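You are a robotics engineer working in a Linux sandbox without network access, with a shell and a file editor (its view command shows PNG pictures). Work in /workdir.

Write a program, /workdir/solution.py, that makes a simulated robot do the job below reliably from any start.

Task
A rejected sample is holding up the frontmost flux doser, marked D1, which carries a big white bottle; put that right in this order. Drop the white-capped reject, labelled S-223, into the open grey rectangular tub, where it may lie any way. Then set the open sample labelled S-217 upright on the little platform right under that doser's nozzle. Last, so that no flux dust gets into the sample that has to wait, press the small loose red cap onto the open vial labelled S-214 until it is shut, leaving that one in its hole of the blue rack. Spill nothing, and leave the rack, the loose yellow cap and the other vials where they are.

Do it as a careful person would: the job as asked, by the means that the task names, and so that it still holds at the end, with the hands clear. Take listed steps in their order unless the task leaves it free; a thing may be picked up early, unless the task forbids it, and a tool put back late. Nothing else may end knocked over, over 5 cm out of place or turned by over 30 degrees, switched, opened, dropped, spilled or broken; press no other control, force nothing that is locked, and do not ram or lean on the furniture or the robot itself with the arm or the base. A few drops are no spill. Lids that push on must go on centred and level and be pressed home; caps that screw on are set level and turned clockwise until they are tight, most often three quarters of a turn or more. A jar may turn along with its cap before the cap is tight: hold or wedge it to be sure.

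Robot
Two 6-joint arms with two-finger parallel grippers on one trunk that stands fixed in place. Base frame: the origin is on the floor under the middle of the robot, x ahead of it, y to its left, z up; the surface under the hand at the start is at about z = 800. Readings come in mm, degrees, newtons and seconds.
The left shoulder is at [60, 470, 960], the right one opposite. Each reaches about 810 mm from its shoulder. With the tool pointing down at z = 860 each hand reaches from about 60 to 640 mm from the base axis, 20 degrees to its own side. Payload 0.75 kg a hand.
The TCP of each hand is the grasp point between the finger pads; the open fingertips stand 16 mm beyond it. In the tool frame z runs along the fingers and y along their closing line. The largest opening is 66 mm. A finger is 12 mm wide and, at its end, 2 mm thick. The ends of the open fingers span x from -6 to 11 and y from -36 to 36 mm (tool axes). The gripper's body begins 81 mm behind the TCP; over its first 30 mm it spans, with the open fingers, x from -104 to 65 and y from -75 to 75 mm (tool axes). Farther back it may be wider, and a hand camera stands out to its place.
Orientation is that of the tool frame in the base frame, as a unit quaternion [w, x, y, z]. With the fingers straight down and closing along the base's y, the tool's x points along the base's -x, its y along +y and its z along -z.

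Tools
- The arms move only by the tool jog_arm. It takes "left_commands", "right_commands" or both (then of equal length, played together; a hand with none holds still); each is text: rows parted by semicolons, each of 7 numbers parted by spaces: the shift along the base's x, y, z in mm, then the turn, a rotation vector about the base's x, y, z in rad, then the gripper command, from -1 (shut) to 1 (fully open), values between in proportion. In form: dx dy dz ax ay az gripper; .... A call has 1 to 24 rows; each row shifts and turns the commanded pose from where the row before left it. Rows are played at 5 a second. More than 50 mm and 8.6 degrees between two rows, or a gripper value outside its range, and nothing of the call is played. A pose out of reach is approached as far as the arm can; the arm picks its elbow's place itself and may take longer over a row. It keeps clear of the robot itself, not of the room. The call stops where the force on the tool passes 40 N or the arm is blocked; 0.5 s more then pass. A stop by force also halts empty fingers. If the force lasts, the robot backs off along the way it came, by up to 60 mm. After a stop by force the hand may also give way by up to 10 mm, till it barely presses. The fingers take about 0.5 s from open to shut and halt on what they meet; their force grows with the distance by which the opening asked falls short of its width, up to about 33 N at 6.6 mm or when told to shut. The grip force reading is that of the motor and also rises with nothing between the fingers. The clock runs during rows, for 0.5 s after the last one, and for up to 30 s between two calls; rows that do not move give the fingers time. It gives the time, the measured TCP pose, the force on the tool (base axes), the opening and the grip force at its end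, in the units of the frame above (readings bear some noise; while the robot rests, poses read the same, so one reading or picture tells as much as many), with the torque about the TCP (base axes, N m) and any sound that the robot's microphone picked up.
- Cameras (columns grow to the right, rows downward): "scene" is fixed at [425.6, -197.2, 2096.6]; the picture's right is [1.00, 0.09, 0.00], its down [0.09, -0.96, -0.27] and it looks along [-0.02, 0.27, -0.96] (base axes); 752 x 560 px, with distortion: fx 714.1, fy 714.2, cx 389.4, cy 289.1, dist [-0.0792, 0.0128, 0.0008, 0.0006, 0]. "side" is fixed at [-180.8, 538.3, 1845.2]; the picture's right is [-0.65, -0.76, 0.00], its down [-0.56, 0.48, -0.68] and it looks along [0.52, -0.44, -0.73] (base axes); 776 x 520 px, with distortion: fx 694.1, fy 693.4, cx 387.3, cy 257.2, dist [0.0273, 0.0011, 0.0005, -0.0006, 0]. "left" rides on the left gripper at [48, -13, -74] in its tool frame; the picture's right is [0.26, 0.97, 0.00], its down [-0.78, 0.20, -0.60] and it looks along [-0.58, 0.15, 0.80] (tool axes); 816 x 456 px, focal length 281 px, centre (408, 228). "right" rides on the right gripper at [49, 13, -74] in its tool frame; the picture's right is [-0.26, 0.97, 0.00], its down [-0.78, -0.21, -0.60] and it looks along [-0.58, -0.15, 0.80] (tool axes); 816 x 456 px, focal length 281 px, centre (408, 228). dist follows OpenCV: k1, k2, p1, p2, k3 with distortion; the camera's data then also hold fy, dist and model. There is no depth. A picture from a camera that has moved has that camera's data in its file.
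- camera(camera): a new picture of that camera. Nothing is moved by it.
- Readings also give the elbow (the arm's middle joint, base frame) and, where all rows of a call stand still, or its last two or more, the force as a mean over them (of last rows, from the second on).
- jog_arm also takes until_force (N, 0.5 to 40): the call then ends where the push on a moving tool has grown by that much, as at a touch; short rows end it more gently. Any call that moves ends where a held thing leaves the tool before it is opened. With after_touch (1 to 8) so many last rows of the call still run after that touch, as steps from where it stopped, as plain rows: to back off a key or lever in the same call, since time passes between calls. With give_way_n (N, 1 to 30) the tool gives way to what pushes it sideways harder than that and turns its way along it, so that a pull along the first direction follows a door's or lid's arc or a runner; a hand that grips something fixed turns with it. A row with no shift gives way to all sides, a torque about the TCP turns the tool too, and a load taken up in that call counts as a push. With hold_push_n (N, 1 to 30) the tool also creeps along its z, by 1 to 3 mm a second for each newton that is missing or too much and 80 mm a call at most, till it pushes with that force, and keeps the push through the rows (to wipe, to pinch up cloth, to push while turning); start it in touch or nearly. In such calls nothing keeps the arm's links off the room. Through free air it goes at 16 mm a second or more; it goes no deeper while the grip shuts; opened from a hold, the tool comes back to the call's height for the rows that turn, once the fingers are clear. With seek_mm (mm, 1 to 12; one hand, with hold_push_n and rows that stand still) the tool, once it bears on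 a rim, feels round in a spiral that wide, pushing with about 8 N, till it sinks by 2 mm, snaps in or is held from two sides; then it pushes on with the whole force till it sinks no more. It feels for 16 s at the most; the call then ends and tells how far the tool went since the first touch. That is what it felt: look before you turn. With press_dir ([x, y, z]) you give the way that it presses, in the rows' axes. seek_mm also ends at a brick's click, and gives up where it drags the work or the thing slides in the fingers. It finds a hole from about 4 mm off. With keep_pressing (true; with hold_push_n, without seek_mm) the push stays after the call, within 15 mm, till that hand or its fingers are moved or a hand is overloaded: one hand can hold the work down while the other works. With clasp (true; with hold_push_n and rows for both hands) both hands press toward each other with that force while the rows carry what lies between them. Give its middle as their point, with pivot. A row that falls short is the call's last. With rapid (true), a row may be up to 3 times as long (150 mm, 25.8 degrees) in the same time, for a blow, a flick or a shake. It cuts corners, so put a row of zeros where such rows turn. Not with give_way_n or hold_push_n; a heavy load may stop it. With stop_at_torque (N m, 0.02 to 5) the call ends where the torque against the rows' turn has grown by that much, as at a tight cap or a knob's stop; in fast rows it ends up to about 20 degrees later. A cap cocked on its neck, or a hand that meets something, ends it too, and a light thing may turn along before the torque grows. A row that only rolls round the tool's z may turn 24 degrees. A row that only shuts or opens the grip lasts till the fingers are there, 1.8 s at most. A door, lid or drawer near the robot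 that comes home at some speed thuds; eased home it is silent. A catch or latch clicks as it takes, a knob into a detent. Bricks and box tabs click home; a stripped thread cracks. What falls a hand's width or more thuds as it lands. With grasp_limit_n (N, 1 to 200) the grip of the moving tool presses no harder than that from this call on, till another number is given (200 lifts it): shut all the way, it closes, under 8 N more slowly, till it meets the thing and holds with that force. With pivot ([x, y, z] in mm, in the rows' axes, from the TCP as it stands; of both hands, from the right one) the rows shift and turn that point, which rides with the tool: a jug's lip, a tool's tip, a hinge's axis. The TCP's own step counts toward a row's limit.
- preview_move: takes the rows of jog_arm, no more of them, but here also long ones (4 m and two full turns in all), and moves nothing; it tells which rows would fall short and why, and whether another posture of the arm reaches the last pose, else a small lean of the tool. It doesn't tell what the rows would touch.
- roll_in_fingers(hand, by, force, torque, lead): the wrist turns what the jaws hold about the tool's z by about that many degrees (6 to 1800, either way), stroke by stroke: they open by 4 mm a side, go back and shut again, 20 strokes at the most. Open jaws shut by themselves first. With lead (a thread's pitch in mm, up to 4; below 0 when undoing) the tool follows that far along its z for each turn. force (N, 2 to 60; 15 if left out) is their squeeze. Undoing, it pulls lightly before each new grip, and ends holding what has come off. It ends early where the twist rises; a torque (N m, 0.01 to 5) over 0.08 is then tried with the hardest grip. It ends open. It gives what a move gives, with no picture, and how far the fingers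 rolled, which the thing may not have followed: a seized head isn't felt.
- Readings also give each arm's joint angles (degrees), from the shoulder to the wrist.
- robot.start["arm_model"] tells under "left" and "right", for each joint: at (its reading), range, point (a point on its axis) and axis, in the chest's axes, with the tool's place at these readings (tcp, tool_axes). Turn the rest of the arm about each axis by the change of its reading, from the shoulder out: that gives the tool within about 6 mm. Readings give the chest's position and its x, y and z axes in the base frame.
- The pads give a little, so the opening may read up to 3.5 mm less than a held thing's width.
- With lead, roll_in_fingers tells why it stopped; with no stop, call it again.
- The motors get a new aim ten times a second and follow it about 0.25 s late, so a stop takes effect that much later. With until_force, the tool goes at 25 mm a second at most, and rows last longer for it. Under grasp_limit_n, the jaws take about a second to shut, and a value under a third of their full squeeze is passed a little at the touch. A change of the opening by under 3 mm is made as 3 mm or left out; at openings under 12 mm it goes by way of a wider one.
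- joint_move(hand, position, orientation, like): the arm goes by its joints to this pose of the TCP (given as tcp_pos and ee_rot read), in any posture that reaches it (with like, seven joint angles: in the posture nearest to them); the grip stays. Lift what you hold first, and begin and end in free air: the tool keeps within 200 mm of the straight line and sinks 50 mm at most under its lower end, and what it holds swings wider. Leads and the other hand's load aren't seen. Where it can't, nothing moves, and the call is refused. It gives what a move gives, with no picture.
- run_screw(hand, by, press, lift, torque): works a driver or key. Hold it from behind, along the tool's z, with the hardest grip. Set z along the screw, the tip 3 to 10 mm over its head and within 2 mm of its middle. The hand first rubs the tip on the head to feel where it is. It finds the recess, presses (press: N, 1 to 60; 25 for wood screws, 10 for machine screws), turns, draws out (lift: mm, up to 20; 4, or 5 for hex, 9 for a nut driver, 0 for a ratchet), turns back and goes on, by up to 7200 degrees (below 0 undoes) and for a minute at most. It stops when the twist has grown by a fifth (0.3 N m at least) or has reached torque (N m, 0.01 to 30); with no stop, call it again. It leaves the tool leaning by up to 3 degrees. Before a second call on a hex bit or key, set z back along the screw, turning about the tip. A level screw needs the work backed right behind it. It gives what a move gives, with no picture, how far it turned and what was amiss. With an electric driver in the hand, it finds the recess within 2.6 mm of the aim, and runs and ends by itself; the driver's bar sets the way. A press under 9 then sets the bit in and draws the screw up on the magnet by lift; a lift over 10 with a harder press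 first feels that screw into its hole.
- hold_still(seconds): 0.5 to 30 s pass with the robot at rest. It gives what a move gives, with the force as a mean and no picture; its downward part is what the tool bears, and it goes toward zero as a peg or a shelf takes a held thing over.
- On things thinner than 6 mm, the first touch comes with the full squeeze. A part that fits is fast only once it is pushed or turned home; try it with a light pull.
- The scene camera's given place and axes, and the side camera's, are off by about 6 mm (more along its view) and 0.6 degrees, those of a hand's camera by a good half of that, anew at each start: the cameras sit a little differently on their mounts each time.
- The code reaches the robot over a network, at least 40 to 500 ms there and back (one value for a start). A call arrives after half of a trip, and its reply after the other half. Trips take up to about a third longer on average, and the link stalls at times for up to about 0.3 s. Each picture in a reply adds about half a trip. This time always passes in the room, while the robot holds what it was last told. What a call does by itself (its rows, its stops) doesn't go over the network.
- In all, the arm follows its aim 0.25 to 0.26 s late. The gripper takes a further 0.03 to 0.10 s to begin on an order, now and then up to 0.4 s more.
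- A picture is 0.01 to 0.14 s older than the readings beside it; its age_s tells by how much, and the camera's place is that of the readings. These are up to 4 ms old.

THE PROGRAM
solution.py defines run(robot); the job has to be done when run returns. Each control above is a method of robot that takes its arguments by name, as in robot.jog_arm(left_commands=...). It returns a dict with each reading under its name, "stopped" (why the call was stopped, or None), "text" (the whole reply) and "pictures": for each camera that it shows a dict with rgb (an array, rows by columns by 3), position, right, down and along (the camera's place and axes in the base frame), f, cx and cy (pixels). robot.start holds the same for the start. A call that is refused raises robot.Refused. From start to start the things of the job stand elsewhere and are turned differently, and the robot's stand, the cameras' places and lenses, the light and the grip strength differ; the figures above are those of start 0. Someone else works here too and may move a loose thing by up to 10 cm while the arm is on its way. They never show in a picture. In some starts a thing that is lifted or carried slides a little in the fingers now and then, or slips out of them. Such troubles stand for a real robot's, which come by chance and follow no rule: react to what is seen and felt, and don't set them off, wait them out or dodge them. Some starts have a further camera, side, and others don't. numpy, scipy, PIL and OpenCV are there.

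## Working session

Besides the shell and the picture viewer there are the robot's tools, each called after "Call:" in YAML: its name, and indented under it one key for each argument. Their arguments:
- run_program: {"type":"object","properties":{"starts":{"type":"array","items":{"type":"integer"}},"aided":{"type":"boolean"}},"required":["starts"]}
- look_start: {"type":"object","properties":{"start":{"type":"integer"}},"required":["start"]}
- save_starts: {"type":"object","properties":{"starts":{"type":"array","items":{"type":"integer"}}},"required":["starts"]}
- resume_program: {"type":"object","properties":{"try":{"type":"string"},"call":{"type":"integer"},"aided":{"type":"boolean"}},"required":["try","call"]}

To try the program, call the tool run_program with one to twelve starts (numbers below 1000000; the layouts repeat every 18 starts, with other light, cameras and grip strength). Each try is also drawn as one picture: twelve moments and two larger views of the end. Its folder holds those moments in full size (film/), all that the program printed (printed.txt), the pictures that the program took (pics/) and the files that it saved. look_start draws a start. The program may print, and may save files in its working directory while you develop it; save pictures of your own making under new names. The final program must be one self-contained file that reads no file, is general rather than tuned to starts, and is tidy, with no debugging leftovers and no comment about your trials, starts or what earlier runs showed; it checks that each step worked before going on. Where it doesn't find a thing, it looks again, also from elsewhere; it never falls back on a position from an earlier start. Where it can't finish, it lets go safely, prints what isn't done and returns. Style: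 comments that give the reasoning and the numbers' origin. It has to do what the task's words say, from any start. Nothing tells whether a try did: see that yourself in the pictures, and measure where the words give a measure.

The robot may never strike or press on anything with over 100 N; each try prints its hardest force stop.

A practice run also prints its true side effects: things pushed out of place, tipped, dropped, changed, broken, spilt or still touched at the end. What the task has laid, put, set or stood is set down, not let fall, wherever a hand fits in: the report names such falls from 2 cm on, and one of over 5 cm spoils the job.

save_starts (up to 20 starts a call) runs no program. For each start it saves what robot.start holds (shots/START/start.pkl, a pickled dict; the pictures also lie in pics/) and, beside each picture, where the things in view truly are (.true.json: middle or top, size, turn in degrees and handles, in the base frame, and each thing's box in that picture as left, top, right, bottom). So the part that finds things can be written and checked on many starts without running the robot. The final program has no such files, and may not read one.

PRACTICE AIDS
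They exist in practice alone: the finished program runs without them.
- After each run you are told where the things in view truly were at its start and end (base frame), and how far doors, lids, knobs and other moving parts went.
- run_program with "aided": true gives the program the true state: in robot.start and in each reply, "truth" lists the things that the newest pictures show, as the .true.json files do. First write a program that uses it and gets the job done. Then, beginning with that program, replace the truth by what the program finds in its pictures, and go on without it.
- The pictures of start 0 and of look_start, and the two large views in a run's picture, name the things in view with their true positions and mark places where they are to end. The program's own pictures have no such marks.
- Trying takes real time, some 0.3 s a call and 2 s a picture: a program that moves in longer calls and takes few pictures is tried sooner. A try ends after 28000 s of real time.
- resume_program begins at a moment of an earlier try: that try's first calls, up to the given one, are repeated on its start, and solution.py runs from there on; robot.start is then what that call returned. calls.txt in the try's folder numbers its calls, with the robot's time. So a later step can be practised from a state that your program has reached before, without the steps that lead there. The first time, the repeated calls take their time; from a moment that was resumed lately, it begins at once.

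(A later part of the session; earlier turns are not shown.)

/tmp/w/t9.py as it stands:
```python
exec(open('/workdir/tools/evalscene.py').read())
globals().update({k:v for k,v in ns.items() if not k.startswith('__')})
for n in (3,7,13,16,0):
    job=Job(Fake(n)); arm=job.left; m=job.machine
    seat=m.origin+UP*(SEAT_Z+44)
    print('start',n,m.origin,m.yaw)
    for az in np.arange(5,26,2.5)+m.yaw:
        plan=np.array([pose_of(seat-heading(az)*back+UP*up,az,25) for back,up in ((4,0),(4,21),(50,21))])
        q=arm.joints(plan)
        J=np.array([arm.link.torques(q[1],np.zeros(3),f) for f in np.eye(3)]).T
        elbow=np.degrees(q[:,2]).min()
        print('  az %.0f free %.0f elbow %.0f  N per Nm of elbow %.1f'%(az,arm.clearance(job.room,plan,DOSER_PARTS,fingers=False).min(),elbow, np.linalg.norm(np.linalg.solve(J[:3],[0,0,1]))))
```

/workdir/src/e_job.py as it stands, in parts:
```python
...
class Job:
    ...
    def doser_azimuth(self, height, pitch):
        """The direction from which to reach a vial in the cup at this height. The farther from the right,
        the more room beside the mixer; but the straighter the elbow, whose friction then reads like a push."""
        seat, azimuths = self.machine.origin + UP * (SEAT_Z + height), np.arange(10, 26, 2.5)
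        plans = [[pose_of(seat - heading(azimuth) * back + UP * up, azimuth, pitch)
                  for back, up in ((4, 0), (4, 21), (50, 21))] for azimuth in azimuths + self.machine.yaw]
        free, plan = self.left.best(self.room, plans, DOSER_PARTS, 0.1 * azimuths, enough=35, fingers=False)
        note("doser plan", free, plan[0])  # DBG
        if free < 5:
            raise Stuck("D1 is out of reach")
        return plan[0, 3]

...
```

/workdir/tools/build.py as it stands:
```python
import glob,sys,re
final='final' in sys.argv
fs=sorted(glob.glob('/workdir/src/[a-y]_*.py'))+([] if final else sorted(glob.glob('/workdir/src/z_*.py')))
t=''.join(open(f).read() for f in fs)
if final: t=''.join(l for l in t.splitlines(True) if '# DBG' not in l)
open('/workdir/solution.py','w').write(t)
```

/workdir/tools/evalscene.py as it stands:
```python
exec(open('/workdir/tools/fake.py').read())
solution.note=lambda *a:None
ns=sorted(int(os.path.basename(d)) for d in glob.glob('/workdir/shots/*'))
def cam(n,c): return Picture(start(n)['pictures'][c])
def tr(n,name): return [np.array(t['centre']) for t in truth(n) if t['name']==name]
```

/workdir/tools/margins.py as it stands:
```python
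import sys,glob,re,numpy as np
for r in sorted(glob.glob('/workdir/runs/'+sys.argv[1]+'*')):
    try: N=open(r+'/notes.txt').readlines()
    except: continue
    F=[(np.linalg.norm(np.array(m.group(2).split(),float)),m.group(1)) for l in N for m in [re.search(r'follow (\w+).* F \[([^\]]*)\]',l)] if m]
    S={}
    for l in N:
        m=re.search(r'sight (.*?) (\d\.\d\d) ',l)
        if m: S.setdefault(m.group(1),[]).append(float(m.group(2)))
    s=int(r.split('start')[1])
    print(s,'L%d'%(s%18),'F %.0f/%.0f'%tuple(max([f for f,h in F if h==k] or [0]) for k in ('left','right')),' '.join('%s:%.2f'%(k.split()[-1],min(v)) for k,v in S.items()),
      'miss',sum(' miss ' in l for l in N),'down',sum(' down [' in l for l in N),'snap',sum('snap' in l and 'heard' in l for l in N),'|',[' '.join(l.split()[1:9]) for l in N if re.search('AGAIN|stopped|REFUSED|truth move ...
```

```bash
cd /tmp/w; sed -i '2d' t9.py; python3 t9.py
```

```text
start 3 [706.9 195.4   0. ] 0.11797506351200962
  az 5 free -1 elbow 36  N per Nm of elbow 7.0
  az 8 free 4 elbow 33  N per Nm of elbow 7.5
  az 10 free 9 elbow 29  N per Nm of elbow 8.1
  az 13 free 11 elbow 24  N per Nm of elbow 8.9
  az 15 free 15 elbow 19  N per Nm of elbow 10.3
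  az 18 free -55 elbow 9  N per Nm of elbow 13.7
  az 20 free -64 elbow 0  N per Nm of elbow 20.6
  az 23 free -64 elbow 0  N per Nm of elbow 20.9
  az 25 free -64 elbow 0  N per Nm of elbow 21.2
start 7 [703.2 215.6   0. ] -0.9314209708279626
  az 4 free 5 elbow 44  N per Nm of elbow 6.2
  az 7 free 10 elbow 41  N per Nm of elbow 6.4
  az 9 free 16 elbow 39  N per Nm of elbow 6.7
  az 12 free 21 elbow 36  N per Nm of elbow 7.1
  az 14 free 24 elbow 32  N per Nm of elbow 7.6
  az 17 free 28 elbow 28  N per Nm of elbow 8.3
  az 19 free 32 elbow 23  N per Nm of elbow 9.3
  az 22 free 32 elbow 16  N per Nm of elbow 11.2
  az 24 free -64 elbow 0  N per Nm of elbow 20.9
start 13 [707.7 229.8   0. ] -0.29492389987584994
  az 5 free 6 elbow 45  N per Nm of elbow 6.1
  az 7 free 11 elbow 43  N per Nm of elbow 6.3
  az 10 free 16 elbow 40  N per Nm of elbow 6.6
  az 12 free 21 elbow 37  N per Nm of elbow 6.9
  az 15 free 26 elbow 34  N per Nm of elbow 7.4
  az 17 free 30 elbow 30  N per Nm of elbow 8.0
  az 20 free 34 elbow 25  N per Nm of elbow 8.8
  az 22 free 34 elbow 19  N per Nm of elbow 10.3
  az 25 free -55 elbow 9  N per Nm of elbow 14.0
start 16 [761.2 319.5   0. ] -0.09219476116505335
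  az 5 free 16 elbow 38  N per Nm of elbow 6.7
  az 7 free 15 elbow 36  N per Nm of elbow 6.9
  az 10 free 16 elbow 34  N per Nm of elbow 7.2
  az 12 free 21 elbow 31  N per Nm of elbow 7.6
  az 15 free 27 elbow 28  N per Nm of elbow 8.1
  az 17 free 34 elbow 24  N per Nm of elbow 8.9
  az 20 free 41 elbow 19  N per Nm of elbow 10.1
  az 22 free -53 elbow 11  N per Nm of elbow 12.8
  az 25 free -64 elbow 0  N per Nm of elbow 20.0
start 0 [713.3 304.8   0. ] -0.17666378919591966
  az 5 free 16 elbow 56  N per Nm of elbow 5.2
  az 7 free 15 elbow 54  N per Nm of elbow 5.3
  az 10 free 16 elbow 53  N per Nm of elbow 5.4
  az 12 free 21 elbow 51  N per Nm of elbow 5.6
  az 15 free 27 elbow 49  N per Nm of elbow 5.8
  az 17 free 34 elbow 47  N per Nm of elbow 6.0
  az 20 free 41 elbow 44  N per Nm of elbow 6.2
  az 22 free 49 elbow 41  N per Nm of elbow 6.5
  az 25 free 54 elbow 38  N per Nm of elbow 6.9
```

```bash
cd /workdir; sed -i 's/DOSER_PARTS, 0.1 \* azimuths, enough=35, fingers=False/DOSER_PARTS, 0.1 * azimuths, enough=28, fingers=False/' src/e_job.py; python3 tools/build.py; grep -c "enough=28" solution.py
```

```text
1
```

Call:
run_program:
  starts: [310000,311001,312002,313005,314004,315005,316006,317007,318008,319010,320010,321011]

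```text
start 310000: the program ran to its end; ended at 188 s after 91 calls; force stops 0; side effects: none; picture: runs/042_start310000/film.png
truly, at the start (base frame, mm): rejected sample vial middle [706.0, 270.0, 1026.0], turned -90.0 degrees; reject tub middle [444.0, -81.0, 856.0], turned -91.0 degrees; sample vial middle [354.0, 138.0, 831.0], turned -134.0 degrees; first doser stand top [706.0, 270.0, 995.0], turned -90.0 degrees; sample vial middle [473.0, -222.0, 835.0], turned -90.0 degrees; front mixer cup middle [481.0, 383.0, 1206.0], turned to 0.0 degrees (shut 0.0, open 360.0); front mixer clamp middle [471.0, 384.0, 1268.0], turned to 0.0 degrees (shut 0.0, open 155.0); jar lid middle [487.0, -440.0, 859.0], turned -90.0 degrees; jar lid middle [487.0, -525.0, 859.0], turned -90.0 degrees; vial cap middle [350.0, -350.0, 804.0], turned -90.0 degrees; vial cap middle [473.0, -306.0, 865.0], turned -90.0 degrees; iron ore jar middle [487.0, -440.0, 831.0], turned -90.0 degrees; limestone jar middle [487.0, -525.0, 831.0], turned -90.0 degrees; dosed sample vial middle [473.0, -306.0, 835.0], turned -90.0 degrees; small vial rack middle [494.0, -285.0, 821.0], turned -90.0 degrees; reset switch middle [521.0, 228.0, 860.0], turned to 60.0 degrees (shut 0.0, open 60.0)
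truly, at the end (base frame, mm): rejected sample vial middle [444.0, -81.0, 835.0], turned 171.0 degrees; reject tub middle [444.0, -81.0, 856.0], turned -91.0 degrees; sample vial middle [705.0, 270.0, 1026.0], turned -113.0 degrees; first doser stand top [706.0, 270.0, 995.0], turned -90.0 degrees; sample vial middle [474.0, -221.0, 835.0], turned -90.0 degrees; front mixer cup middle [481.0, 383.0, 1206.0], turned to 0.0 degrees (shut 0.0, open 360.0); front mixer clamp middle [471.0, 384.0, 1268.0], turned to 0.0 degrees (shut 0.0, open 155.0); jar lid middle [487.0, -525.0, 859.0], turned -90.0 degrees; jar lid middle [487.0, -440.0, 859.0], turned -90.0 degrees; vial cap middle [350.0, -350.0, 804.0], turned -90.0 degrees; limestone jar middle [487.0, -525.0, 831.0], turned -90.0 degrees; iron ore jar middle [487.0, -440.0, 831.0], turned -90.0 degrees; vial cap middle [473.0, -306.0, 865.0], turned -90.0 degrees; dosed sample vial middle [473.0, -306.0, 835.0], turned -90.0 degrees
truly, parts that move: front mixer cup turns from 0 (shut) to 360 (open) degrees: 0 at the start, 0 to 0 on the way, 0 at the end; front mixer clamp turns from 0 (shut) to 155 (open) degrees: 0 at the start, 0 to 0 on the way, 0 at the end; reset switch turns from 0 (shut) to 60 (open) degrees: 60 at the start, 60 to 60 on the way, 60 at the end; main switch turns from 0 (shut) to 90 (open) degrees: 90 at the start, 90 to 90 on the way, 90 at the end; extraction switch turns from 0 (shut) to 60 (open) degrees: 60 at the start, 60 to 60 on the way, 60 at the end; doser dial turns from 0 (shut) to 135 (open) degrees: 0 at the start, 0 to 0 on the way, 0 at the end; grams dial turns from 0 (shut) to 100 (open) degrees: 0 at the start, 0 to 0 on the way, 0 at the end; dose button slides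 from 0 (shut) to 4 (open) mm: -0 at the start, -0 to -0 on the way, -0 at the end
Done.

start 311001: the program ran to its end; ended at 211 s after 95 calls; force stops 0; side effects: none; picture: runs/042_start311001/film.png
truly, at the start (base frame, mm): rejected sample vial middle [706.0, 320.0, 1026.0], turned -90.0 degrees; reject tub middle [360.0, 1.0, 856.0], turned -179.0 degrees; sample vial middle [287.0, 85.0, 831.0], turned 75.0 degrees; first doser stand top [706.0, 320.0, 995.0], turned -90.0 degrees; sample vial middle [555.0, -172.0, 835.0], turned -90.0 degrees; front mixer cup middle [481.0, 433.0, 1206.0], turned to 0.0 degrees (shut 0.0, open 360.0); front mixer clamp middle [471.0, 434.0, 1268.0], turned to 0.0 degrees (shut 0.0, open 155.0); vial cap middle [350.0, -300.0, 804.0], turned -90.0 degrees; jar lid middle [569.0, -475.0, 859.0], turned -90.0 degrees; jar lid middle [569.0, -390.0, 859.0], turned -90.0 degrees; reset switch middle [521.0, 278.0, 860.0], turned to 60.0 degrees (shut 0.0, open 60.0); limestone jar middle [569.0, -475.0, 831.0], turned -90.0 degrees; iron ore jar middle [569.0, -390.0, 831.0], turned -90.0 degrees; vial cap middle [555.0, -256.0, 865.0], turned -90.0 degrees; vial cap middle [706.0, 320.0, 1056.0], turned -90.0 degrees
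truly, at the end (base frame, mm): rejected sample vial middle [358.0, -5.0, 835.0], turned 157.0 degrees; reject tub middle [360.0, 1.0, 856.0], turned -179.0 degrees; sample vial middle [706.0, 319.0, 1026.0], turned -172.0 degrees; first doser stand top [706.0, 320.0, 995.0], turned -90.0 degrees; sample vial middle [555.0, -172.0, 835.0], turned -90.0 degrees; front mixer cup middle [481.0, 433.0, 1206.0], turned to 0.0 degrees (shut 0.0, open 360.0); front mixer clamp middle [471.0, 434.0, 1268.0], turned to 0.0 degrees (shut 0.0, open 155.0); vial cap middle [350.0, -300.0, 804.0], turned -90.0 degrees
truly, parts that move: front mixer cup turns from 0 (shut) to 360 (open) degrees: 0 at the start, 0 to 0 on the way, 0 at the end; front mixer clamp turns from 0 (shut) to 155 (open) degrees: 0 at the start, 0 to 0 on the way, 0 at the end; reset switch turns from 0 (shut) to 60 (open) degrees: 60 at the start, 60 to 60 on the way, 60 at the end; main switch turns from 0 (shut) to 90 (open) degrees: 90 at the start, 90 to 90 on the way, 90 at the end; extraction switch turns from 0 (shut) to 60 (open) degrees: 60 at the start, 60 to 60 on the way, 60 at the end; doser dial turns from 0 (shut) to 135 (open) degrees: 0 at the start, 0 to 0 on the way, 0 at the end; grams dial turns from 0 (shut) to 100 (open) degrees: 0 at the start, 0 to 0 on the way, 0 at the end; dose button slides from 0 (shut) to 4 (open) mm: -0 at the start, -0 to -0 on the way, -0 at the end
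Done.

start 312002: the program ran to its end; ended at 234 s after 93 calls; force stops 0; side effects: none; picture: runs/042_start312002/film.png
truly, at the start (base frame, mm): rejected sample vial middle [706.0, 320.0, 1026.0], turned -90.0 degrees; reject tub middle [267.0, 64.0, 856.0], turned 127.0 degrees; sample vial middle [430.0, 193.0, 831.0], turned -99.0 degrees; first doser stand top [706.0, 320.0, 995.0], turned -90.0 degrees; sample vial middle [471.0, -172.0, 835.0], turned -90.0 degrees; front mixer cup middle [481.0, 433.0, 1206.0], turned to 0.0 degrees (shut 0.0, open 360.0); front mixer clamp middle [471.0, 434.0, 1268.0], turned to 0.0 degrees (shut 0.0, open 155.0); front clamp shoe middle [471.0, 453.0, 1273.0], slid to -0.0 (shut 0.0, open 4.0); jar lid middle [485.0, -475.0, 859.0], turned -90.0 degrees; jar lid middle [485.0, -390.0, 859.0], turned -90.0 degrees; limestone jar middle [485.0, -475.0, 831.0], turned -90.0 degrees; iron ore jar middle [485.0, -390.0, 831.0], turned -90.0 degrees; vial cap middle [350.0, -300.0, 804.0], turned -90.0 degrees; vial cap middle [471.0, -256.0, 865.0], turned -90.0 degrees; reset switch middle [521.0, 278.0, 860.0], turned to 60.0 degrees (shut 0.0, open 60.0); dosed sample vial middle [471.0, -256.0, 835.0], turned -90.0 degrees
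truly, at the end (base frame, mm): rejected sample vial middle [268.0, 64.0, 835.0], turned -135.0 degrees; reject tub middle [267.0, 64.0, 856.0], turned 127.0 degrees; sample vial middle [706.0, 322.0, 1026.0], turned -83.0 degrees; first doser stand top [706.0, 320.0, 995.0], turned -90.0 degrees; sample vial middle [471.0, -172.0, 835.0], turned -90.0 degrees; front mixer cup middle [481.0, 433.0, 1206.0], turned to 0.0 degrees (shut 0.0, open 360.0); front clamp shoe middle [471.0, 453.0, 1273.0], slid to -0.0 (shut 0.0, open 4.0); front mixer clamp middle [471.0, 434.0, 1268.0], turned to 0.0 degrees (shut 0.0, open 155.0); jar lid middle [485.0, -475.0, 859.0], turned -90.0 degrees; jar lid middle [485.0, -390.0, 859.0], turned -90.0 degrees; limestone jar middle [485.0, -475.0, 831.0], turned -90.0 degrees; vial cap middle [350.0, -300.0, 804.0], turned -90.0 degrees; iron ore jar middle [485.0, -390.0, 831.0], turned -90.0 degrees
truly, parts that move: front mixer cup turns from 0 (shut) to 360 (open) degrees: 0 at the start, 0 to 0 on the way, 0 at the end; front mixer clamp turns from 0 (shut) to 155 (open) degrees: 0 at the start, 0 to 0 on the way, 0 at the end; front clamp shoe slides from 0 (shut) to 4 (open) mm: -0 at the start, -0 to -0 on the way, -0 at the end; reset switch turns from 0 (shut) to 60 (open) degrees: 60 at the start, 60 to 60 on the way, 60 at the end; main switch turns from 0 (shut) to 90 (open) degrees: 90 at the start, 90 to 90 on the way, 90 at the end; extraction switch turns from 0 (shut) to 60 (open) degrees: 60 at the start, 60 to 60 on the way, 60 at the end; doser dial turns from 0 (shut) to 135 (open) degrees: 0 at the start, 0 to 0 on the way, 0 at the end; grams dial turns from 0 (shut) to 100 (open) degrees: 0 at the start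, 0 to 0 on the way, 0 at the end
Done.

start 313005: the program ran to its end; ended at 224 s after 86 calls; force stops 0; side effects: none; picture: runs/042_start313005/film.png
truly, at the start (base frame, mm): rejected sample vial middle [706.0, 220.0, 1026.0], turned -90.0 degrees; reject tub middle [350.0, -71.0, 856.0], turned -57.0 degrees; sample vial middle [401.0, 72.0, 831.0], turned -36.0 degrees; first doser stand top [706.0, 220.0, 995.0], turned -90.0 degrees; sample vial middle [546.0, -272.0, 835.0], turned -90.0 degrees; front mixer cup middle [481.0, 333.0, 1206.0], turned to 0.0 degrees (shut 0.0, open 360.0); front clamp shoe middle [471.0, 353.0, 1273.0], slid to -0.0 (shut 0.0, open 4.0); front mixer clamp middle [471.0, 334.0, 1268.0], turned to 0.0 degrees (shut 0.0, open 155.0); vial cap middle [350.0, -170.0, 804.0], turned -90.0 degrees; rear mixer button middle [529.0, -174.0, 856.0], slid to -0.0 (shut 0.0, open 4.0); front mixer button middle [529.0, -126.0, 856.0], slid to -0.0 (shut 0.0, open 4.0); dose button middle [529.0, -78.0, 856.0], slid to -0.0 (shut 0.0, open 4.0)
truly, at the end (base frame, mm): rejected sample vial middle [351.0, -76.0, 835.0], turned 156.0 degrees; reject tub middle [350.0, -71.0, 856.0], turned -57.0 degrees; sample vial middle [707.0, 221.0, 1026.0], turned 2.0 degrees; first doser stand top [706.0, 220.0, 995.0], turned -90.0 degrees; sample vial middle [546.0, -272.0, 835.0], turned -90.0 degrees; front clamp shoe middle [471.0, 353.0, 1273.0], slid to -0.0 (shut 0.0, open 4.0); front mixer cup middle [481.0, 333.0, 1206.0], turned to 0.0 degrees (shut 0.0, open 360.0); front mixer clamp middle [471.0, 334.0, 1268.0], turned to 0.0 degrees (shut 0.0, open 155.0); vial cap middle [350.0, -400.0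, 804.0], turned -90.0 degrees; jar lid middle [560.0, -490.0, 859.0], turned -90.0 degrees; jar lid middle [560.0, -575.0, 859.0], turned -90.0 degrees
truly, parts that move: front mixer cup turns from 0 (shut) to 360 (open) degrees: 0 at the start, 0 to 0 on the way, 0 at the end; front clamp shoe slides from 0 (shut) to 4 (open) mm: -0 at the start, -0 to -0 on the way, -0 at the end; front mixer clamp turns from 0 (shut) to 155 (open) degrees: 0 at the start, 0 to 0 on the way, 0 at the end; rear mixer button slides from 0 (shut) to 4 (open) mm: -0 at the start, -0 to -0 on the way, -0 at the end; front mixer button slides from 0 (shut) to 4 (open) mm: -0 at the start, -0 to -0 on the way, -0 at the end; dose button slides from 0 (shut) to 4 (open) mm: -0 at the start, -0 to -0 on the way, -0 at the end; reset switch turns from 0 (shut) to 60 (open) degrees: 60 at the start, 60 to 60 on the way, 60 at the end; extraction switch turns from 0 (shut) to 60 (open) degrees: 60 at the start, 60 to 60 on the way, 60 at the end
Stopped: there is no room to take the red cap. Not done: shut S-214 with the red cap.

start 314004: the program ran to its end; ended at 230 s after 98 calls; force stops 0; side effects: none; picture: runs/042_start314004/film.png
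truly, at the start (base frame, mm): rejected sample vial middle [706.0, 320.0, 1026.0], turned -90.0 degrees; reject tub middle [235.0, 190.0, 856.0], turned -91.0 degrees; sample vial middle [350.0, 179.0, 831.0], turned -144.0 degrees; first doser stand top [706.0, 320.0, 995.0], turned -90.0 degrees; sample vial middle [419.0, -172.0, 835.0], turned -90.0 degrees; front clamp shoe middle [471.0, 453.0, 1273.0], slid to -0.0 (shut 0.0, open 4.0); jar lid middle [433.0, -475.0, 859.0], turned -90.0 degrees; front mixer clamp middle [471.0, 434.0, 1268.0], turned to 0.0 degrees (shut 0.0, open 155.0); front mixer cup middle [481.0, 433.0, 1206.0], turned to 0.0 degrees (shut 0.0, open 360.0); jar lid middle [433.0, -390.0, 859.0], turned -90.0 degrees; limestone jar middle [433.0, -475.0, 831.0], turned -90.0 degrees; iron ore jar middle [433.0, -390.0, 831.0], turned -90.0 degrees; vial cap middle [419.0, -256.0, 865.0], turned -90.0 degrees; vial cap middle [350.0, -300.0, 804.0], turned -90.0 degrees; dosed sample vial middle [419.0, -256.0, 835.0], turned -90.0 degrees; sample spoon middle [468.0, -565.0, 807.0], turned 0.0 degrees
truly, at the end (base frame, mm): rejected sample vial middle [225.0, 187.0, 835.0], turned -102.0 degrees; reject tub middle [235.0, 190.0, 856.0], turned -91.0 degrees; sample vial middle [706.0, 320.0, 1026.0], turned -25.0 degrees; first doser stand top [706.0, 320.0, 995.0], turned -90.0 degrees; sample vial middle [419.0, -171.0, 835.0], turned -90.0 degrees; front mixer cup middle [481.0, 433.0, 1206.0], turned to 0.0 degrees (shut 0.0, open 360.0); front clamp shoe middle [471.0, 453.0, 1273.0], slid to -0.0 (shut 0.0, open 4.0); front mixer clamp middle [471.0, 434.0, 1268.0], turned to 0.0 degrees (shut 0.0, open 155.0); jar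 lid middle [433.0, -475.0, 859.0], turned -90.0 degrees; jar lid middle [433.0, -390.0, 859.0], turned -90.0 degrees; limestone jar middle [433.0, -475.0, 831.0], turned -90.0 degrees; sponge middle [448.0, -650.0, 816.0]; sample spoon middle [468.0, -565.0, 807.0], turned 0.0 degrees; vial cap middle [225.0, 187.0, 865.0], turned -102.0 degrees; vial cap middle [350.0, -300.0, 804.0], turned -90.0 degrees; vial cap middle [419.0, -256.0, 865.0], turned -90.0 degrees
truly, parts that move: front clamp shoe slides from 0 (shut) to 4 (open) mm: -0 at the start, -0 to -0 on the way, -0 at the end; front mixer clamp turns from 0 (shut) to 155 (open) degrees: 0 at the start, 0 to 0 on the way, 0 at the end; front mixer cup turns from 0 (shut) to 360 (open) degrees: 0 at the start, 0 to 0 on the way, 0 at the end; reset switch turns from 0 (shut) to 60 (open) degrees: 60 at the start, 60 to 60 on the way, 60 at the end; main switch turns from 0 (shut) to 90 (open) degrees: 90 at the start, 90 to 90 on the way, 90 at the end; extraction switch turns from 0 (shut) to 60 (open) degrees: 60 at the start, 60 to 60 on the way, 60 at the end; doser dial turns from 0 (shut) to 135 (open) degrees: 0 at the start, 0 to 0 on the way, 0 at the end; grams dial turns from 0 (shut) to 100 (open) degrees: 0 at the start, 0 to 0 on the way, 0 at the end
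Done.

start 315005: the program ran to its end; ended at 186 s after 92 calls; force stops 0; side effects: none; picture: runs/042_start315005/film.png
truly, at the start (base frame, mm): rejected sample vial middle [706.0, 320.0, 1026.0], turned -90.0 degrees; reject tub middle [391.0, 117.0, 856.0], turned 144.0 degrees; sample vial middle [311.0, 208.0, 831.0], turned -127.0 degrees; first doser stand top [706.0, 320.0, 995.0], turned -90.0 degrees; sample vial middle [413.0, -172.0, 835.0], turned -90.0 degrees; jar lid middle [427.0, -475.0, 859.0], turned -90.0 degrees; jar lid middle [427.0, -390.0, 859.0], turned -90.0 degrees; front mixer clamp middle [471.0, 434.0, 1268.0], turned to 0.0 degrees (shut 0.0, open 155.0); front mixer cup middle [481.0, 433.0, 1206.0], turned to 0.0 degrees (shut 0.0, open 360.0); limestone jar middle [427.0, -475.0, 831.0], turned -90.0 degrees; iron ore jar middle [427.0, -390.0, 831.0], turned -90.0 degrees; vial cap middle [413.0, -256.0, 865.0], turned -90.0 degrees; vial cap middle [350.0, -300.0, 804.0], turned -90.0 degrees; dosed sample vial middle [413.0, -256.0, 835.0], turned -90.0 degrees; sample spoon middle [462.0, -565.0, 807.0], turned 0.0 degrees; sponge middle [442.0, -650.0, 816.0]
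truly, at the end (base frame, mm): rejected sample vial middle [389.0, 119.0, 835.0], turned -121.0 degrees; reject tub middle [391.0, 117.0, 856.0], turned 144.0 degrees; sample vial middle [706.0, 320.0, 1026.0], turned -133.0 degrees; first doser stand top [706.0, 320.0, 995.0], turned -90.0 degrees; sample vial middle [413.0, -172.0, 835.0], turned -90.0 degrees; front mixer cup middle [481.0, 433.0, 1206.0], turned to 0.0 degrees (shut 0.0, open 360.0); front mixer clamp middle [471.0, 434.0, 1268.0], turned to 0.0 degrees (shut 0.0, open 155.0); jar lid middle [427.0, -475.0, 859.0], turned -90.0 degrees; jar lid middle [427.0, -390.0, 859.0], turned -90.0 degrees; limestone jar middle [427.0, -475.0, 831.0], turned -90.0 degrees; iron ore jar middle [427.0, -390.0, 831.0], turned -90.0 degrees; sponge middle [442.0, -650.0, 816.0]; vial cap middle [350.0, -300.0, 804.0], turned -90.0 degrees; vial cap middle [413.0, -256.0, 865.0], turned -90.0 degrees; sample spoon middle [462.0, -565.0, 807.0], turned 0.0 degrees
truly, parts that move: front mixer clamp turns from 0 (shut) to 155 (open) degrees: 0 at the start, 0 to 0 on the way, 0 at the end; front mixer cup turns from 0 (shut) to 360 (open) degrees: 0 at the start, 0 to 0 on the way, 0 at the end; reset switch turns from 0 (shut) to 60 (open) degrees: 60 at the start, 60 to 60 on the way, 60 at the end; main switch turns from 0 (shut) to 90 (open) degrees: 90 at the start, 90 to 90 on the way, 90 at the end; extraction switch turns from 0 (shut) to 60 (open) degrees: 60 at the start, 60 to 60 on the way, 60 at the end; doser dial turns from 0 (shut) to 135 (open) degrees: 0 at the start, 0 to 0 on the way, 0 at the end; grams dial turns from 0 (shut) to 100 (open) degrees: 0 at the start, 0 to 0 on the way,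 0 at the end; dose button slides from 0 (shut) to 4 (open) mm: -0 at the start, -0 to -0 on the way, -0 at the end
Done.

start 316006: the program ran to its end; ended at 207 s after 91 calls; force stops 0; side effects: none; picture: runs/042_start316006/film.png
truly, at the start (base frame, mm): rejected sample vial middle [756.0, 320.0, 1026.0], turned -90.0 degrees; reject tub middle [458.0, 22.0, 856.0], turned 104.0 degrees; sample vial middle [331.0, 57.0, 831.0], turned -24.0 degrees; first doser stand top [756.0, 320.0, 995.0], turned -90.0 degrees; sample vial middle [512.0, -172.0, 835.0], turned -90.0 degrees; front mixer cup middle [532.0, 433.0, 1206.0], turned to 0.0 degrees (shut 0.0, open 360.0); front mixer clamp middle [521.0, 434.0, 1268.0], turned to 0.0 degrees (shut 0.0, open 155.0); jar lid middle [526.0, -475.0, 859.0], turned -90.0 degrees; jar lid middle [526.0, -390.0, 859.0], turned -90.0 degrees; limestone jar middle [526.0, -475.0, 831.0], turned -90.0 degrees; vial cap middle [400.0, -300.0, 804.0], turned -90.0 degrees; iron ore jar middle [526.0, -390.0, 831.0], turned -90.0 degrees; vial cap middle [512.0, -256.0, 865.0], turned -90.0 degrees; dosed sample vial middle [512.0, -256.0, 835.0], turned -90.0 degrees; reset switch middle [571.0, 278.0, 860.0], turned to 60.0 degrees (shut 0.0, open 60.0)
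truly, at the end (base frame, mm): rejected sample vial middle [458.0, 19.0, 835.0], turned -179.0 degrees; reject tub middle [458.0, 22.0, 856.0], turned 104.0 degrees; sample vial middle [754.0, 320.0, 1026.0], turned 18.0 degrees; first doser stand top [756.0, 320.0, 995.0], turned -90.0 degrees; sample vial middle [512.0, -171.0, 835.0], turned -90.0 degrees; front mixer cup middle [532.0, 433.0, 1206.0], turned to 0.0 degrees (shut 0.0, open 360.0); front mixer clamp middle [521.0, 434.0, 1268.0], turned to 0.0 degrees (shut 0.0, open 155.0); jar lid middle [526.0, -475.0, 859.0], turned -90.0 degrees; jar lid middle [526.0, -390.0, 859.0], turned -90.0 degrees; limestone jar middle [526.0, -475.0, 831.0], turned -90.0 degrees; vial cap middle [400.0, -300.0, 804.0], turned -90.0 degrees
truly, parts that move: front mixer cup turns from 0 (shut) to 360 (open) degrees: 0 at the start, 0 to 0 on the way, 0 at the end; front mixer clamp turns from 0 (shut) to 155 (open) degrees: 0 at the start, 0 to 0 on the way, 0 at the end; reset switch turns from 0 (shut) to 60 (open) degrees: 60 at the start, 60 to 60 on the way, 60 at the end; main switch turns from 0 (shut) to 90 (open) degrees: 90 at the start, 90 to 90 on the way, 90 at the end; extraction switch turns from 0 (shut) to 60 (open) degrees: 60 at the start, 60 to 60 on the way, 60 at the end; doser dial turns from 0 (shut) to 135 (open) degrees: 0 at the start, 0 to 0 on the way, 0 at the end; grams dial turns from 0 (shut) to 100 (open) degrees: 0 at the start, 0 to 0 on the way, 0 at the end; dose button slides from 0 (shut) to 4 (open) mm: -0 at the start, -0 to -0 on the way, -0 at the end
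Done.

start 317007: the program ran to its end; ended at 229 s after 96 calls; force stops 0; side effects: none; picture: runs/042_start317007/film.png
truly, at the start (base frame, mm): rejected sample vial middle [706.0, 320.0, 1026.0], turned -90.0 degrees; reject tub middle [381.0, 31.0, 856.0], turned 42.0 degrees; sample vial middle [294.0, 177.0, 831.0], turned -43.0 degrees; first doser stand top [706.0, 320.0, 995.0], turned -90.0 degrees; sample vial middle [423.0, -172.0, 835.0], turned -90.0 degrees; front mixer cup middle [481.0, 433.0, 1206.0], turned to 0.0 degrees (shut 0.0, open 360.0); front mixer clamp middle [471.0, 434.0, 1268.0], turned to 0.0 degrees (shut 0.0, open 155.0); front clamp shoe middle [471.0, 453.0, 1273.0], slid to -0.0 (shut 0.0, open 4.0); jar lid middle [437.0, -475.0, 859.0], turned -90.0 degrees; jar lid middle [437.0, -390.0, 859.0], turned -90.0 degrees; limestone jar middle [437.0, -475.0, 831.0], turned -90.0 degrees; iron ore jar middle [437.0, -390.0, 831.0], turned -90.0 degrees; vial cap middle [423.0, -256.0, 865.0], turned -90.0 degrees; vial cap middle [350.0, -300.0, 804.0], turned -90.0 degrees; dosed sample vial middle [423.0, -256.0, 835.0], turned -90.0 degrees; sample spoon middle [472.0, -565.0, 807.0], turned 0.0 degrees
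truly, at the end (base frame, mm): rejected sample vial middle [383.0, 30.0, 835.0], turned 172.0 degrees; reject tub middle [381.0, 31.0, 856.0], turned 42.0 degrees; sample vial middle [706.0, 320.0, 1026.0], turned 86.0 degrees; first doser stand top [706.0, 320.0, 995.0], turned -90.0 degrees; sample vial middle [423.0, -171.0, 835.0], turned -90.0 degrees; front mixer cup middle [481.0, 433.0, 1206.0], turned to 0.0 degrees (shut 0.0, open 360.0); front clamp shoe middle [471.0, 453.0, 1273.0], slid to -0.0 (shut 0.0, open 4.0); front mixer clamp middle [471.0, 434.0, 1268.0], turned to 0.0 degrees (shut 0.0, open 155.0); jar lid middle [437.0, -475.0, 859.0], turned -90.0 degrees; jar lid middle [437.0, -390.0, 859.0], turned -90.0 degrees; limestone jar middle [437.0, -475.0, 831.0], turned -90.0 degrees; iron ore jar middle [437.0, -390.0, 831.0], turned -90.0 degrees; sponge middle [452.0, -650.0, 816.0]; vial cap middle [350.0, -300.0, 804.0], turned -90.0 degrees; vial cap middle [423.0, -256.0, 865.0], turned -90.0 degrees; sample spoon middle [472.0, -565.0, 807.0], turned 0.0 degrees
truly, parts that move: front mixer cup turns from 0 (shut) to 360 (open) degrees: 0 at the start, 0 to 0 on the way, 0 at the end; front mixer clamp turns from 0 (shut) to 155 (open) degrees: 0 at the start, 0 to 0 on the way, 0 at the end; front clamp shoe slides from 0 (shut) to 4 (open) mm: -0 at the start, -0 to -0 on the way, -0 at the end; main switch turns from 0 (shut) to 90 (open) degrees: 90 at the start, 90 to 90 on the way, 90 at the end; reset switch turns from 0 (shut) to 60 (open) degrees: 60 at the start, 60 to 60 on the way, 60 at the end; extraction switch turns from 0 (shut) to 60 (open) degrees: 60 at the start, 60 to 60 on the way, 60 at the end; doser dial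 turns from 0 (shut) to 135 (open) degrees: 0 at the start, 0 to 0 on the way, 0 at the end; grams dial turns from 0 (shut) to 100 (open) degrees: 0 at the start, 0 to 0 on the way, 0 at the end
Done.

start 318008: the program ran to its end; ended at 234 s after 102 calls; force stops 0; side effects: none; picture: runs/042_start318008/film.png
truly, at the start (base frame, mm): rejected sample vial middle [756.0, 470.0, 1026.0], turned -90.0 degrees; reject tub middle [424.0, 351.0, 856.0], turned 29.0 degrees; sample vial middle [428.0, 266.0, 831.0], turned -106.0 degrees; first doser stand top [756.0, 470.0, 995.0], turned -90.0 degrees; sample vial middle [470.0, -22.0, 835.0], turned -90.0 degrees; front mixer clamp middle [521.0, 584.0, 1268.0], turned to 0.0 degrees (shut 0.0, open 155.0); jar lid middle [484.0, -325.0, 859.0], turned -90.0 degrees; front mixer cup middle [531.0, 583.0, 1206.0], turned to 0.0 degrees (shut 0.0, open 360.0); sponge middle [499.0, -500.0, 816.0]; limestone jar middle [484.0, -325.0, 831.0], turned -90.0 degrees; jar lid middle [484.0, -240.0, 859.0], turned -90.0 degrees; sample spoon middle [519.0, -415.0, 807.0], turned 0.0 degrees; iron ore jar middle [484.0, -240.0, 831.0], turned -90.0 degrees
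truly, at the end (base frame, mm): rejected sample vial middle [422.0, 353.0, 835.0], turned -81.0 degrees; reject tub middle [424.0, 351.0, 856.0], turned 29.0 degrees; sample vial middle [756.0, 471.0, 1026.0], turned -178.0 degrees; first doser stand top [756.0, 470.0, 995.0], turned -90.0 degrees; sample vial middle [471.0, -22.0, 835.0], turned -90.0 degrees; front mixer cup middle [531.0, 583.0, 1206.0], turned to 0.0 degrees (shut 0.0, open 360.0); front mixer clamp middle [521.0, 584.0, 1268.0], turned to 0.0 degrees (shut 0.0, open 155.0); vial cap middle [422.0, 353.0, 865.0], turned -81.0 degrees; jar lid middle [484.0, -325.0, 859.0], turned -90.0 degrees; sponge middle [499.0, -500.0, 816.0]
truly, parts that move: front mixer clamp turns from 0 (shut) to 155 (open) degrees: 0 at the start, 0 to 0 on the way, 0 at the end; front mixer cup turns from 0 (shut) to 360 (open) degrees: 0 at the start, 0 to 0 on the way, 0 at the end; main switch turns from 0 (shut) to 90 (open) degrees: 90 at the start, 90 to 90 on the way, 90 at the end; reset switch turns from 0 (shut) to 60 (open) degrees: 60 at the start, 60 to 60 on the way, 60 at the end; extraction switch turns from 0 (shut) to 60 (open) degrees: 60 at the start, 60 to 60 on the way, 60 at the end; doser dial turns from 0 (shut) to 135 (open) degrees: 0 at the start, 0 to 0 on the way, 0 at the end; grams dial turns from 0 (shut) to 100 (open) degrees: 0 at the start, 0 to 0 on the way, 0 at the end; dose button slides from 0 (shut) to 4 (open) mm: -0 at the start, -0 to -0 on the way, -0 at the end
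Done.

start 319010: the program ran to its end; ended at 204 s after 92 calls; force stops 0; side effects: none; picture: runs/042_start319010/film.png
truly, at the start (base frame, mm): rejected sample vial middle [706.0, 220.0, 1026.0], turned -90.0 degrees; reject tub middle [274.0, -103.0, 856.0], turned -4.0 degrees; sample vial middle [372.0, 17.0, 831.0], turned -88.0 degrees; first doser stand top [706.0, 220.0, 995.0], turned -90.0 degrees; sample vial middle [431.0, -272.0, 835.0], turned -90.0 degrees; front mixer cup middle [482.0, 333.0, 1206.0], turned to 0.0 degrees (shut 0.0, open 360.0); front clamp shoe middle [471.0, 353.0, 1273.0], slid to -0.0 (shut 0.0, open 4.0); front mixer clamp middle [471.0, 334.0, 1268.0], turned to 0.0 degrees (shut 0.0, open 155.0); vial cap middle [431.0, -356.0, 865.0], turned -90.0 degrees; vial cap middle [350.0, -170.0, 804.0], turned -90.0 degrees; blank vial middle [473.0, -272.0, 835.0], turned -90.0 degrees; dosed sample vial middle [431.0, -356.0, 835.0], turned -90.0 degrees; blank vial middle [473.0, -314.0, 835.0], turned -90.0 degrees; rear mixer button middle [529.0, -174.0, 856.0], slid to -0.0 (shut 0.0, open 4.0); small vial rack middle [452.0, -335.0, 821.0], turned -90.0 degrees; front mixer button middle [529.0, -126.0, 856.0], slid to -0.0 (shut 0.0, open 4.0)
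truly, at the end (base frame, mm): rejected sample vial middle [284.0, -104.0, 837.0], turned 157.0 degrees; reject tub middle [274.0, -103.0, 856.0], turned -4.0 degrees; sample vial middle [705.0, 219.0, 1026.0], turned 10.0 degrees; first doser stand top [706.0, 220.0, 995.0], turned -90.0 degrees; sample vial middle [430.0, -271.0, 835.0], turned -90.0 degrees; front clamp shoe middle [471.0, 353.0, 1273.0], slid to -0.0 (shut 0.0, open 4.0); front mixer cup middle [482.0, 333.0, 1206.0], turned to 0.0 degrees (shut 0.0, open 360.0); front mixer clamp middle [471.0, 334.0, 1268.0], turned to 0.0 degrees (shut 0.0, open 155.0); jar lid middle [445.0, -490.0, 859.0], turned -90.0 degrees; jar lid middle [445.0, -575.0, 859.0], turned -90.0 degrees; vial cap middle [350.0, -400.0, 804.0], turned -90.0 degrees; vial cap middle [431.0, -356.0, 865.0], turned -90.0 degrees; iron ore jar middle [445.0, -490.0, 831.0], turned -90.0 degrees; limestone jar middle [445.0, -575.0, 831.0], turned -90.0 degrees; dosed sample vial middle [431.0, -356.0, 835.0], turned -90.0 degrees; vial cap middle [430.0, -271.0, 865.0], turned -135.0 degrees
truly, parts that move: front mixer cup turns from 0 (shut) to 360 (open) degrees: 0 at the start, 0 to 0 on the way, 0 at the end; front clamp shoe slides from 0 (shut) to 4 (open) mm: -0 at the start, -0 to -0 on the way, -0 at the end; front mixer clamp turns from 0 (shut) to 155 (open) degrees: 0 at the start, 0 to 0 on the way, 0 at the end; rear mixer button slides from 0 (shut) to 4 (open) mm: -0 at the start, -0 to -0 on the way, -0 at the end; front mixer button slides from 0 (shut) to 4 (open) mm: -0 at the start, -0 to -0 on the way, -0 at the end; reset switch turns from 0 (shut) to 60 (open) degrees: 60 at the start, 60 to 60 on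 the way, 60 at the end; main switch turns from 0 (shut) to 90 (open) degrees: 90 at the start, 90 to 90 on the way, 90 at the end; extraction switch turns from 0 (shut) to 60 (open) degrees: 60 at the start, 60 to 60 on the way, 60 at the end
Done.

start 320010: the program ran to its end; ended at 262 s after 121 calls; force stops 0; side effects: none; picture: runs/042_start320010/film.png
truly, at the start (base frame, mm): rejected sample vial middle [706.0, 320.0, 1026.0], turned -90.0 degrees; reject tub middle [413.0, 68.0, 856.0], turned 31.0 degrees; sample vial middle [323.0, 181.0, 831.0], turned 127.0 degrees; first doser stand top [706.0, 320.0, 995.0], turned -90.0 degrees; sample vial middle [430.0, -172.0, 835.0], turned -90.0 degrees; front mixer cup middle [481.0, 433.0, 1206.0], turned to 0.0 degrees (shut 0.0, open 360.0); front mixer clamp middle [471.0, 434.0, 1268.0], turned to 0.0 degrees (shut 0.0, open 155.0); front clamp shoe middle [471.0, 453.0, 1273.0], slid to -0.0 (shut 0.0, open 4.0); jar lid middle [444.0, -475.0, 859.0], turned -90.0 degrees; jar lid middle [444.0, -390.0, 859.0], turned -90.0 degrees; limestone jar middle [444.0, -475.0, 831.0], turned -90.0 degrees; iron ore jar middle [444.0, -390.0, 831.0], turned -90.0 degrees; vial cap middle [430.0, -256.0, 865.0], turned -90.0 degrees; vial cap middle [350.0, -300.0, 804.0], turned -90.0 degrees; dosed sample vial middle [430.0, -256.0, 835.0], turned -90.0 degrees; sample spoon middle [479.0, -565.0, 807.0], turned 0.0 degrees
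truly, at the end (base frame, mm): rejected sample vial middle [411.0, 72.0, 835.0], turned 176.0 degrees; reject tub middle [413.0, 68.0, 856.0], turned 31.0 degrees; sample vial middle [704.0, 319.0, 1026.0], turned 117.0 degrees; first doser stand top [706.0, 320.0, 995.0], turned -90.0 degrees; sample vial middle [430.0, -173.0, 835.0], turned -90.0 degrees; front mixer cup middle [481.0, 433.0, 1206.0], turned to 0.0 degrees (shut 0.0, open 360.0); front clamp shoe middle [471.0, 453.0, 1273.0], slid to -0.0 (shut 0.0, open 4.0); front mixer clamp middle [471.0, 434.0, 1268.0], turned to 0.0 degrees (shut 0.0, open 155.0); jar lid middle [444.0, -475.0, 859.0], turned -90.0 degrees; jar lid middle [444.0, -390.0, 859.0], turned -90.0 degrees; limestone jar middle [444.0, -475.0, 831.0], turned -90.0 degrees; iron ore jar middle [444.0, -390.0, 831.0], turned -90.0 degrees; sponge middle [459.0, -650.0, 816.0]; vial cap middle [350.0, -300.0, 804.0], turned -90.0 degrees; vial cap middle [430.0, -256.0, 865.0], turned -90.0 degrees; sample spoon middle [479.0, -565.0, 807.0], turned 0.0 degrees
truly, parts that move: front mixer cup turns from 0 (shut) to 360 (open) degrees: 0 at the start, 0 to 0 on the way, 0 at the end; front mixer clamp turns from 0 (shut) to 155 (open) degrees: 0 at the start, 0 to 0 on the way, 0 at the end; front clamp shoe slides from 0 (shut) to 4 (open) mm: -0 at the start, -0 to -0 on the way, -0 at the end; reset switch turns from 0 (shut) to 60 (open) degrees: 60 at the start, 60 to 60 on the way, 60 at the end; main switch turns from 0 (shut) to 90 (open) degrees: 90 at the start, 90 to 90 on the way, 90 at the end; extraction switch turns from 0 (shut) to 60 (open) degrees: 60 at the start, 60 to 60 on the way, 60 at the end; doser dial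 turns from 0 (shut) to 135 (open) degrees: 0 at the start, 0 to 0 on the way, 0 at the end; grams dial turns from 0 (shut) to 100 (open) degrees: 0 at the start, 0 to 0 on the way, 0 at the end
Done.

start 321011: the program ran to its end; ended at 219 s after 98 calls; force stops 0; side effects: none; picture: runs/042_start321011/film.png
truly, at the start (base frame, mm): rejected sample vial middle [706.0, 220.0, 1026.0], turned -90.0 degrees; reject tub middle [297.0, -37.0, 856.0], turned 2.0 degrees; sample vial middle [360.0, 84.0, 831.0], turned 149.0 degrees; first doser stand top [706.0, 220.0, 995.0], turned -90.0 degrees; sample vial middle [471.0, -272.0, 835.0], turned -90.0 degrees; front mixer cup middle [481.0, 333.0, 1206.0], turned to 0.0 degrees (shut 0.0, open 360.0); front mixer clamp middle [471.0, 334.0, 1268.0], turned to 0.0 degrees (shut 0.0, open 155.0); jar lid middle [485.0, -490.0, 859.0], turned -90.0 degrees; vial cap middle [471.0, -356.0, 865.0], turned -90.0 degrees; vial cap middle [350.0, -400.0, 804.0], turned -90.0 degrees; jar lid middle [485.0, -575.0, 859.0], turned -90.0 degrees; iron ore jar middle [485.0, -490.0, 831.0], turned -90.0 degrees; dosed sample vial middle [471.0, -356.0, 835.0], turned -90.0 degrees; limestone jar middle [485.0, -575.0, 831.0], turned -90.0 degrees; small vial rack middle [492.0, -335.0, 821.0], turned -90.0 degrees; blank vial middle [513.0, -314.0, 835.0], turned -90.0 degrees
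truly, at the end (base frame, mm): rejected sample vial middle [291.0, -52.0, 835.0], turned 150.0 degrees; reject tub middle [297.0, -37.0, 856.0], turned 2.0 degrees; sample vial middle [705.0, 222.0, 1026.0], turned -101.0 degrees; first doser stand top [706.0, 220.0, 995.0], turned -90.0 degrees; sample vial middle [471.0, -271.0, 835.0], turned -90.0 degrees; front mixer cup middle [481.0, 333.0, 1206.0], turned to 0.0 degrees (shut 0.0, open 360.0); front mixer clamp middle [471.0, 334.0, 1268.0], turned to 0.0 degrees (shut 0.0, open 155.0); vial cap middle [350.0, -400.0, 804.0], turned -90.0 degrees; jar lid middle [485.0, -490.0, 859.0], turned -90.0 degrees; jar lid middle [485.0, -575.0, 859.0], turned -90.0 degrees; vial cap middle [471.0, -356.0, 865.0], turned -90.0 degrees; iron ore jar middle [485.0, -490.0, 831.0], turned -90.0 degrees; limestone jar middle [485.0, -575.0, 831.0], turned -90.0 degrees; dosed sample vial middle [471.0, -356.0, 835.0], turned -90.0 degrees
truly, parts that move: front mixer cup turns from 0 (shut) to 360 (open) degrees: 0 at the start, 0 to 0 on the way, 0 at the end; front mixer clamp turns from 0 (shut) to 155 (open) degrees: 0 at the start, 0 to 0 on the way, 0 at the end; reset switch turns from 0 (shut) to 60 (open) degrees: 60 at the start, 60 to 60 on the way, 60 at the end; main switch turns from 0 (shut) to 90 (open) degrees: 90 at the start, 90 to 90 on the way, 90 at the end; extraction switch turns from 0 (shut) to 60 (open) degrees: 60 at the start, 60 to 60 on the way, 60 at the end; doser dial turns from 0 (shut) to 135 (open) degrees: 0 at the start, 0 to 0 on the way, 0 at the end; grams dial turns from 0 (shut) to 100 (open) degrees: 0 at the start, 0 to 0 on the way, 0 at the end; dose button slides from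 0 (shut) to 4 (open) mm: -0 at the start, -0 to -0 on the way, -0 at the end
Done.
```

```bash
cd /workdir; python3 tools/margins.py 042; sed -n '/cap plan/,$p' runs/042_start313005/notes.txt | grep -vE "fingers r|turn|picture|fix " | cut -c1-170
```

```text
310000 L4 F 28/17 D1:0.44 tub:0.67 S-217:0.82 rack:0.93 cap:1.00 S-214:0.71 miss 3 down 1 snap 1 | []
311001 L15 F 28/24 D1:0.55 tub:0.84 S-217:0.81 rack:0.74 cap:0.98 S-214:0.69 miss 4 down 1 snap 1 | []
312002 L8 F 23/16 D1:0.54 tub:0.68 S-217:0.47 rack:0.98 cap:1.00 S-214:0.68 miss 3 down 1 snap 1 | []
313005 L3 F 37/17 D1:0.63 tub:0.79 S-217:0.51 rack:0.95 cap:0.96 miss 4 down 0 snap 0 | ['stopped stopped in row 16 (right hand): the', 'AGAIN the red cap is not in the']
314004 L12 F 21/16 D1:0.54 tub:0.84 S-217:0.85 rack:1.00 cap:1.00 S-214:0.72 miss 4 down 1 snap 1 | []
315005 L5 F 24/14 D1:0.49 tub:0.72 S-217:0.84 rack:0.96 cap:1.00 S-214:0.77 miss 3 down 1 snap 1 | []
316006 L16 F 32/18 D1:0.52 tub:0.74 S-217:0.97 rack:0.88 cap:0.95 S-214:0.74 miss 3 down 1 snap 1 | []
317007 L9 F 24/15 D1:0.51 tub:0.71 S-217:0.86 rack:0.89 cap:1.00 S-214:0.70 miss 4 down 1 snap 1 | []
318008 L2 F 27/26 D1:0.64 tub:0.58 S-217:0.95 rack:0.99 cap:1.00 S-214:0.69 miss 3 down 1 snap 1 | ['AGAIN the tub is not seen under the']
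319010 L14 F 32/19 D1:0.51 tub:0.85 S-217:0.93 rack:0.85 cap:0.79 S-214:0.65 miss 3 down 1 snap 1 | []
320010 L6 F 24/18 D1:0.47 tub:0.67 S-217:0.75 rack:0.99 cap:1.00 S-214:0.72 miss 3 down 3 snap 1 | ['AGAIN the cap lies askew 50.40 35.60']
321011 L17 F 31/16 D1:0.43 tub:0.83 S-217:0.92 rack:0.95 cap:0.98 S-214:0.70 miss 3 down 2 snap 1 | []
172 cap plan 28.11 [ 355.5 -174.4  818.4   90.    65. ]
179     follow right [ 355.5 -174.4  886.4   90.    65. ] err [0.6 0.7 2.3] F [0.  0.5 5. ] gap 55.90
179   sight the red cap 0.96 [-4.6  1.1 -0.7] reach 16
183     follow right [ 355.5 -174.4  838.4   90.    65. ] err [-0.   1.2  1.1] F [2.9 0.9 6.2] gap 55.90
183   sight the red cap 1.00 [-0.1  0.1 -0.8] reach 8
186     follow right [ 355.5 -174.4  823.4   90.    65. ] err [0.2 0.5 0.4] F [3.1 1.4 5.6] gap 55.90
188     follow right [ 355.5 -174.4  814.4   90.    65. ] err [0.8 0.1 4.6] F [ 1.7 -1.4 15.5] gap 56.40
192   cap in hand [ 2.6 -0.  11.3] 0.94 [ 2.5 -0.5 11. ] F [7.4 4.7 0.5]
196     follow right [ 355.5 -174.4  886.4   90.    65. ] err [ 0.  -0.3  1.5] F [ 1.9  1.4 -8.3] gap 35.60
196 rack plan 36.53 [ 544.8 -275.4  877.4   44.6   64.6]
200   !! heard: thud
200 stopped stopped in row 16 (right hand): the held thing left the tool; the commanded pose is now the measured one []
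200     follow right [ 544.7 -274.9  929.8   44.6   64.6] err [-0.8 -1.5 -0.5] F [-0.9 -0.1 -2.5] gap 0.00
204 AGAIN the red cap is not in the fingers 49.90 56.20
209     follow right [ 230. -520. 1150.    0.   90.] err [-1.5 -0.5 -1.4] F [ 3.1  0.3 -8.3] gap 56.20
209 survey: missing [] tub [354.7 -73.6 912. ] 123.00 sample [405.2  65.5 862. ] cap [ 609.6 -236.9  807.8] waiting [ 546.8 -273.5  866. ]
213 rack plan 39.12 [ 544.9 -275.4  877.4   44.6   65. ]
218     follow right [ 544.9 -275.4  967.4   44.6   65. ] err [ 0.7  0.1 -0.1] F [-15.8  -4.8  -3.4] gap 56.20
218   sight the rack 0.96 [ 4.7 -0.8  1.5] reach 32
218 cap plan -12.41 [ 607.3 -238.3  818.4   30.    65. ]
224     follow right [ 230. -520. 1150.    0.   90.] err [ 2.8  1.6 -1.6] F [ 3.7  0.8 -8.6] gap 56.20
```

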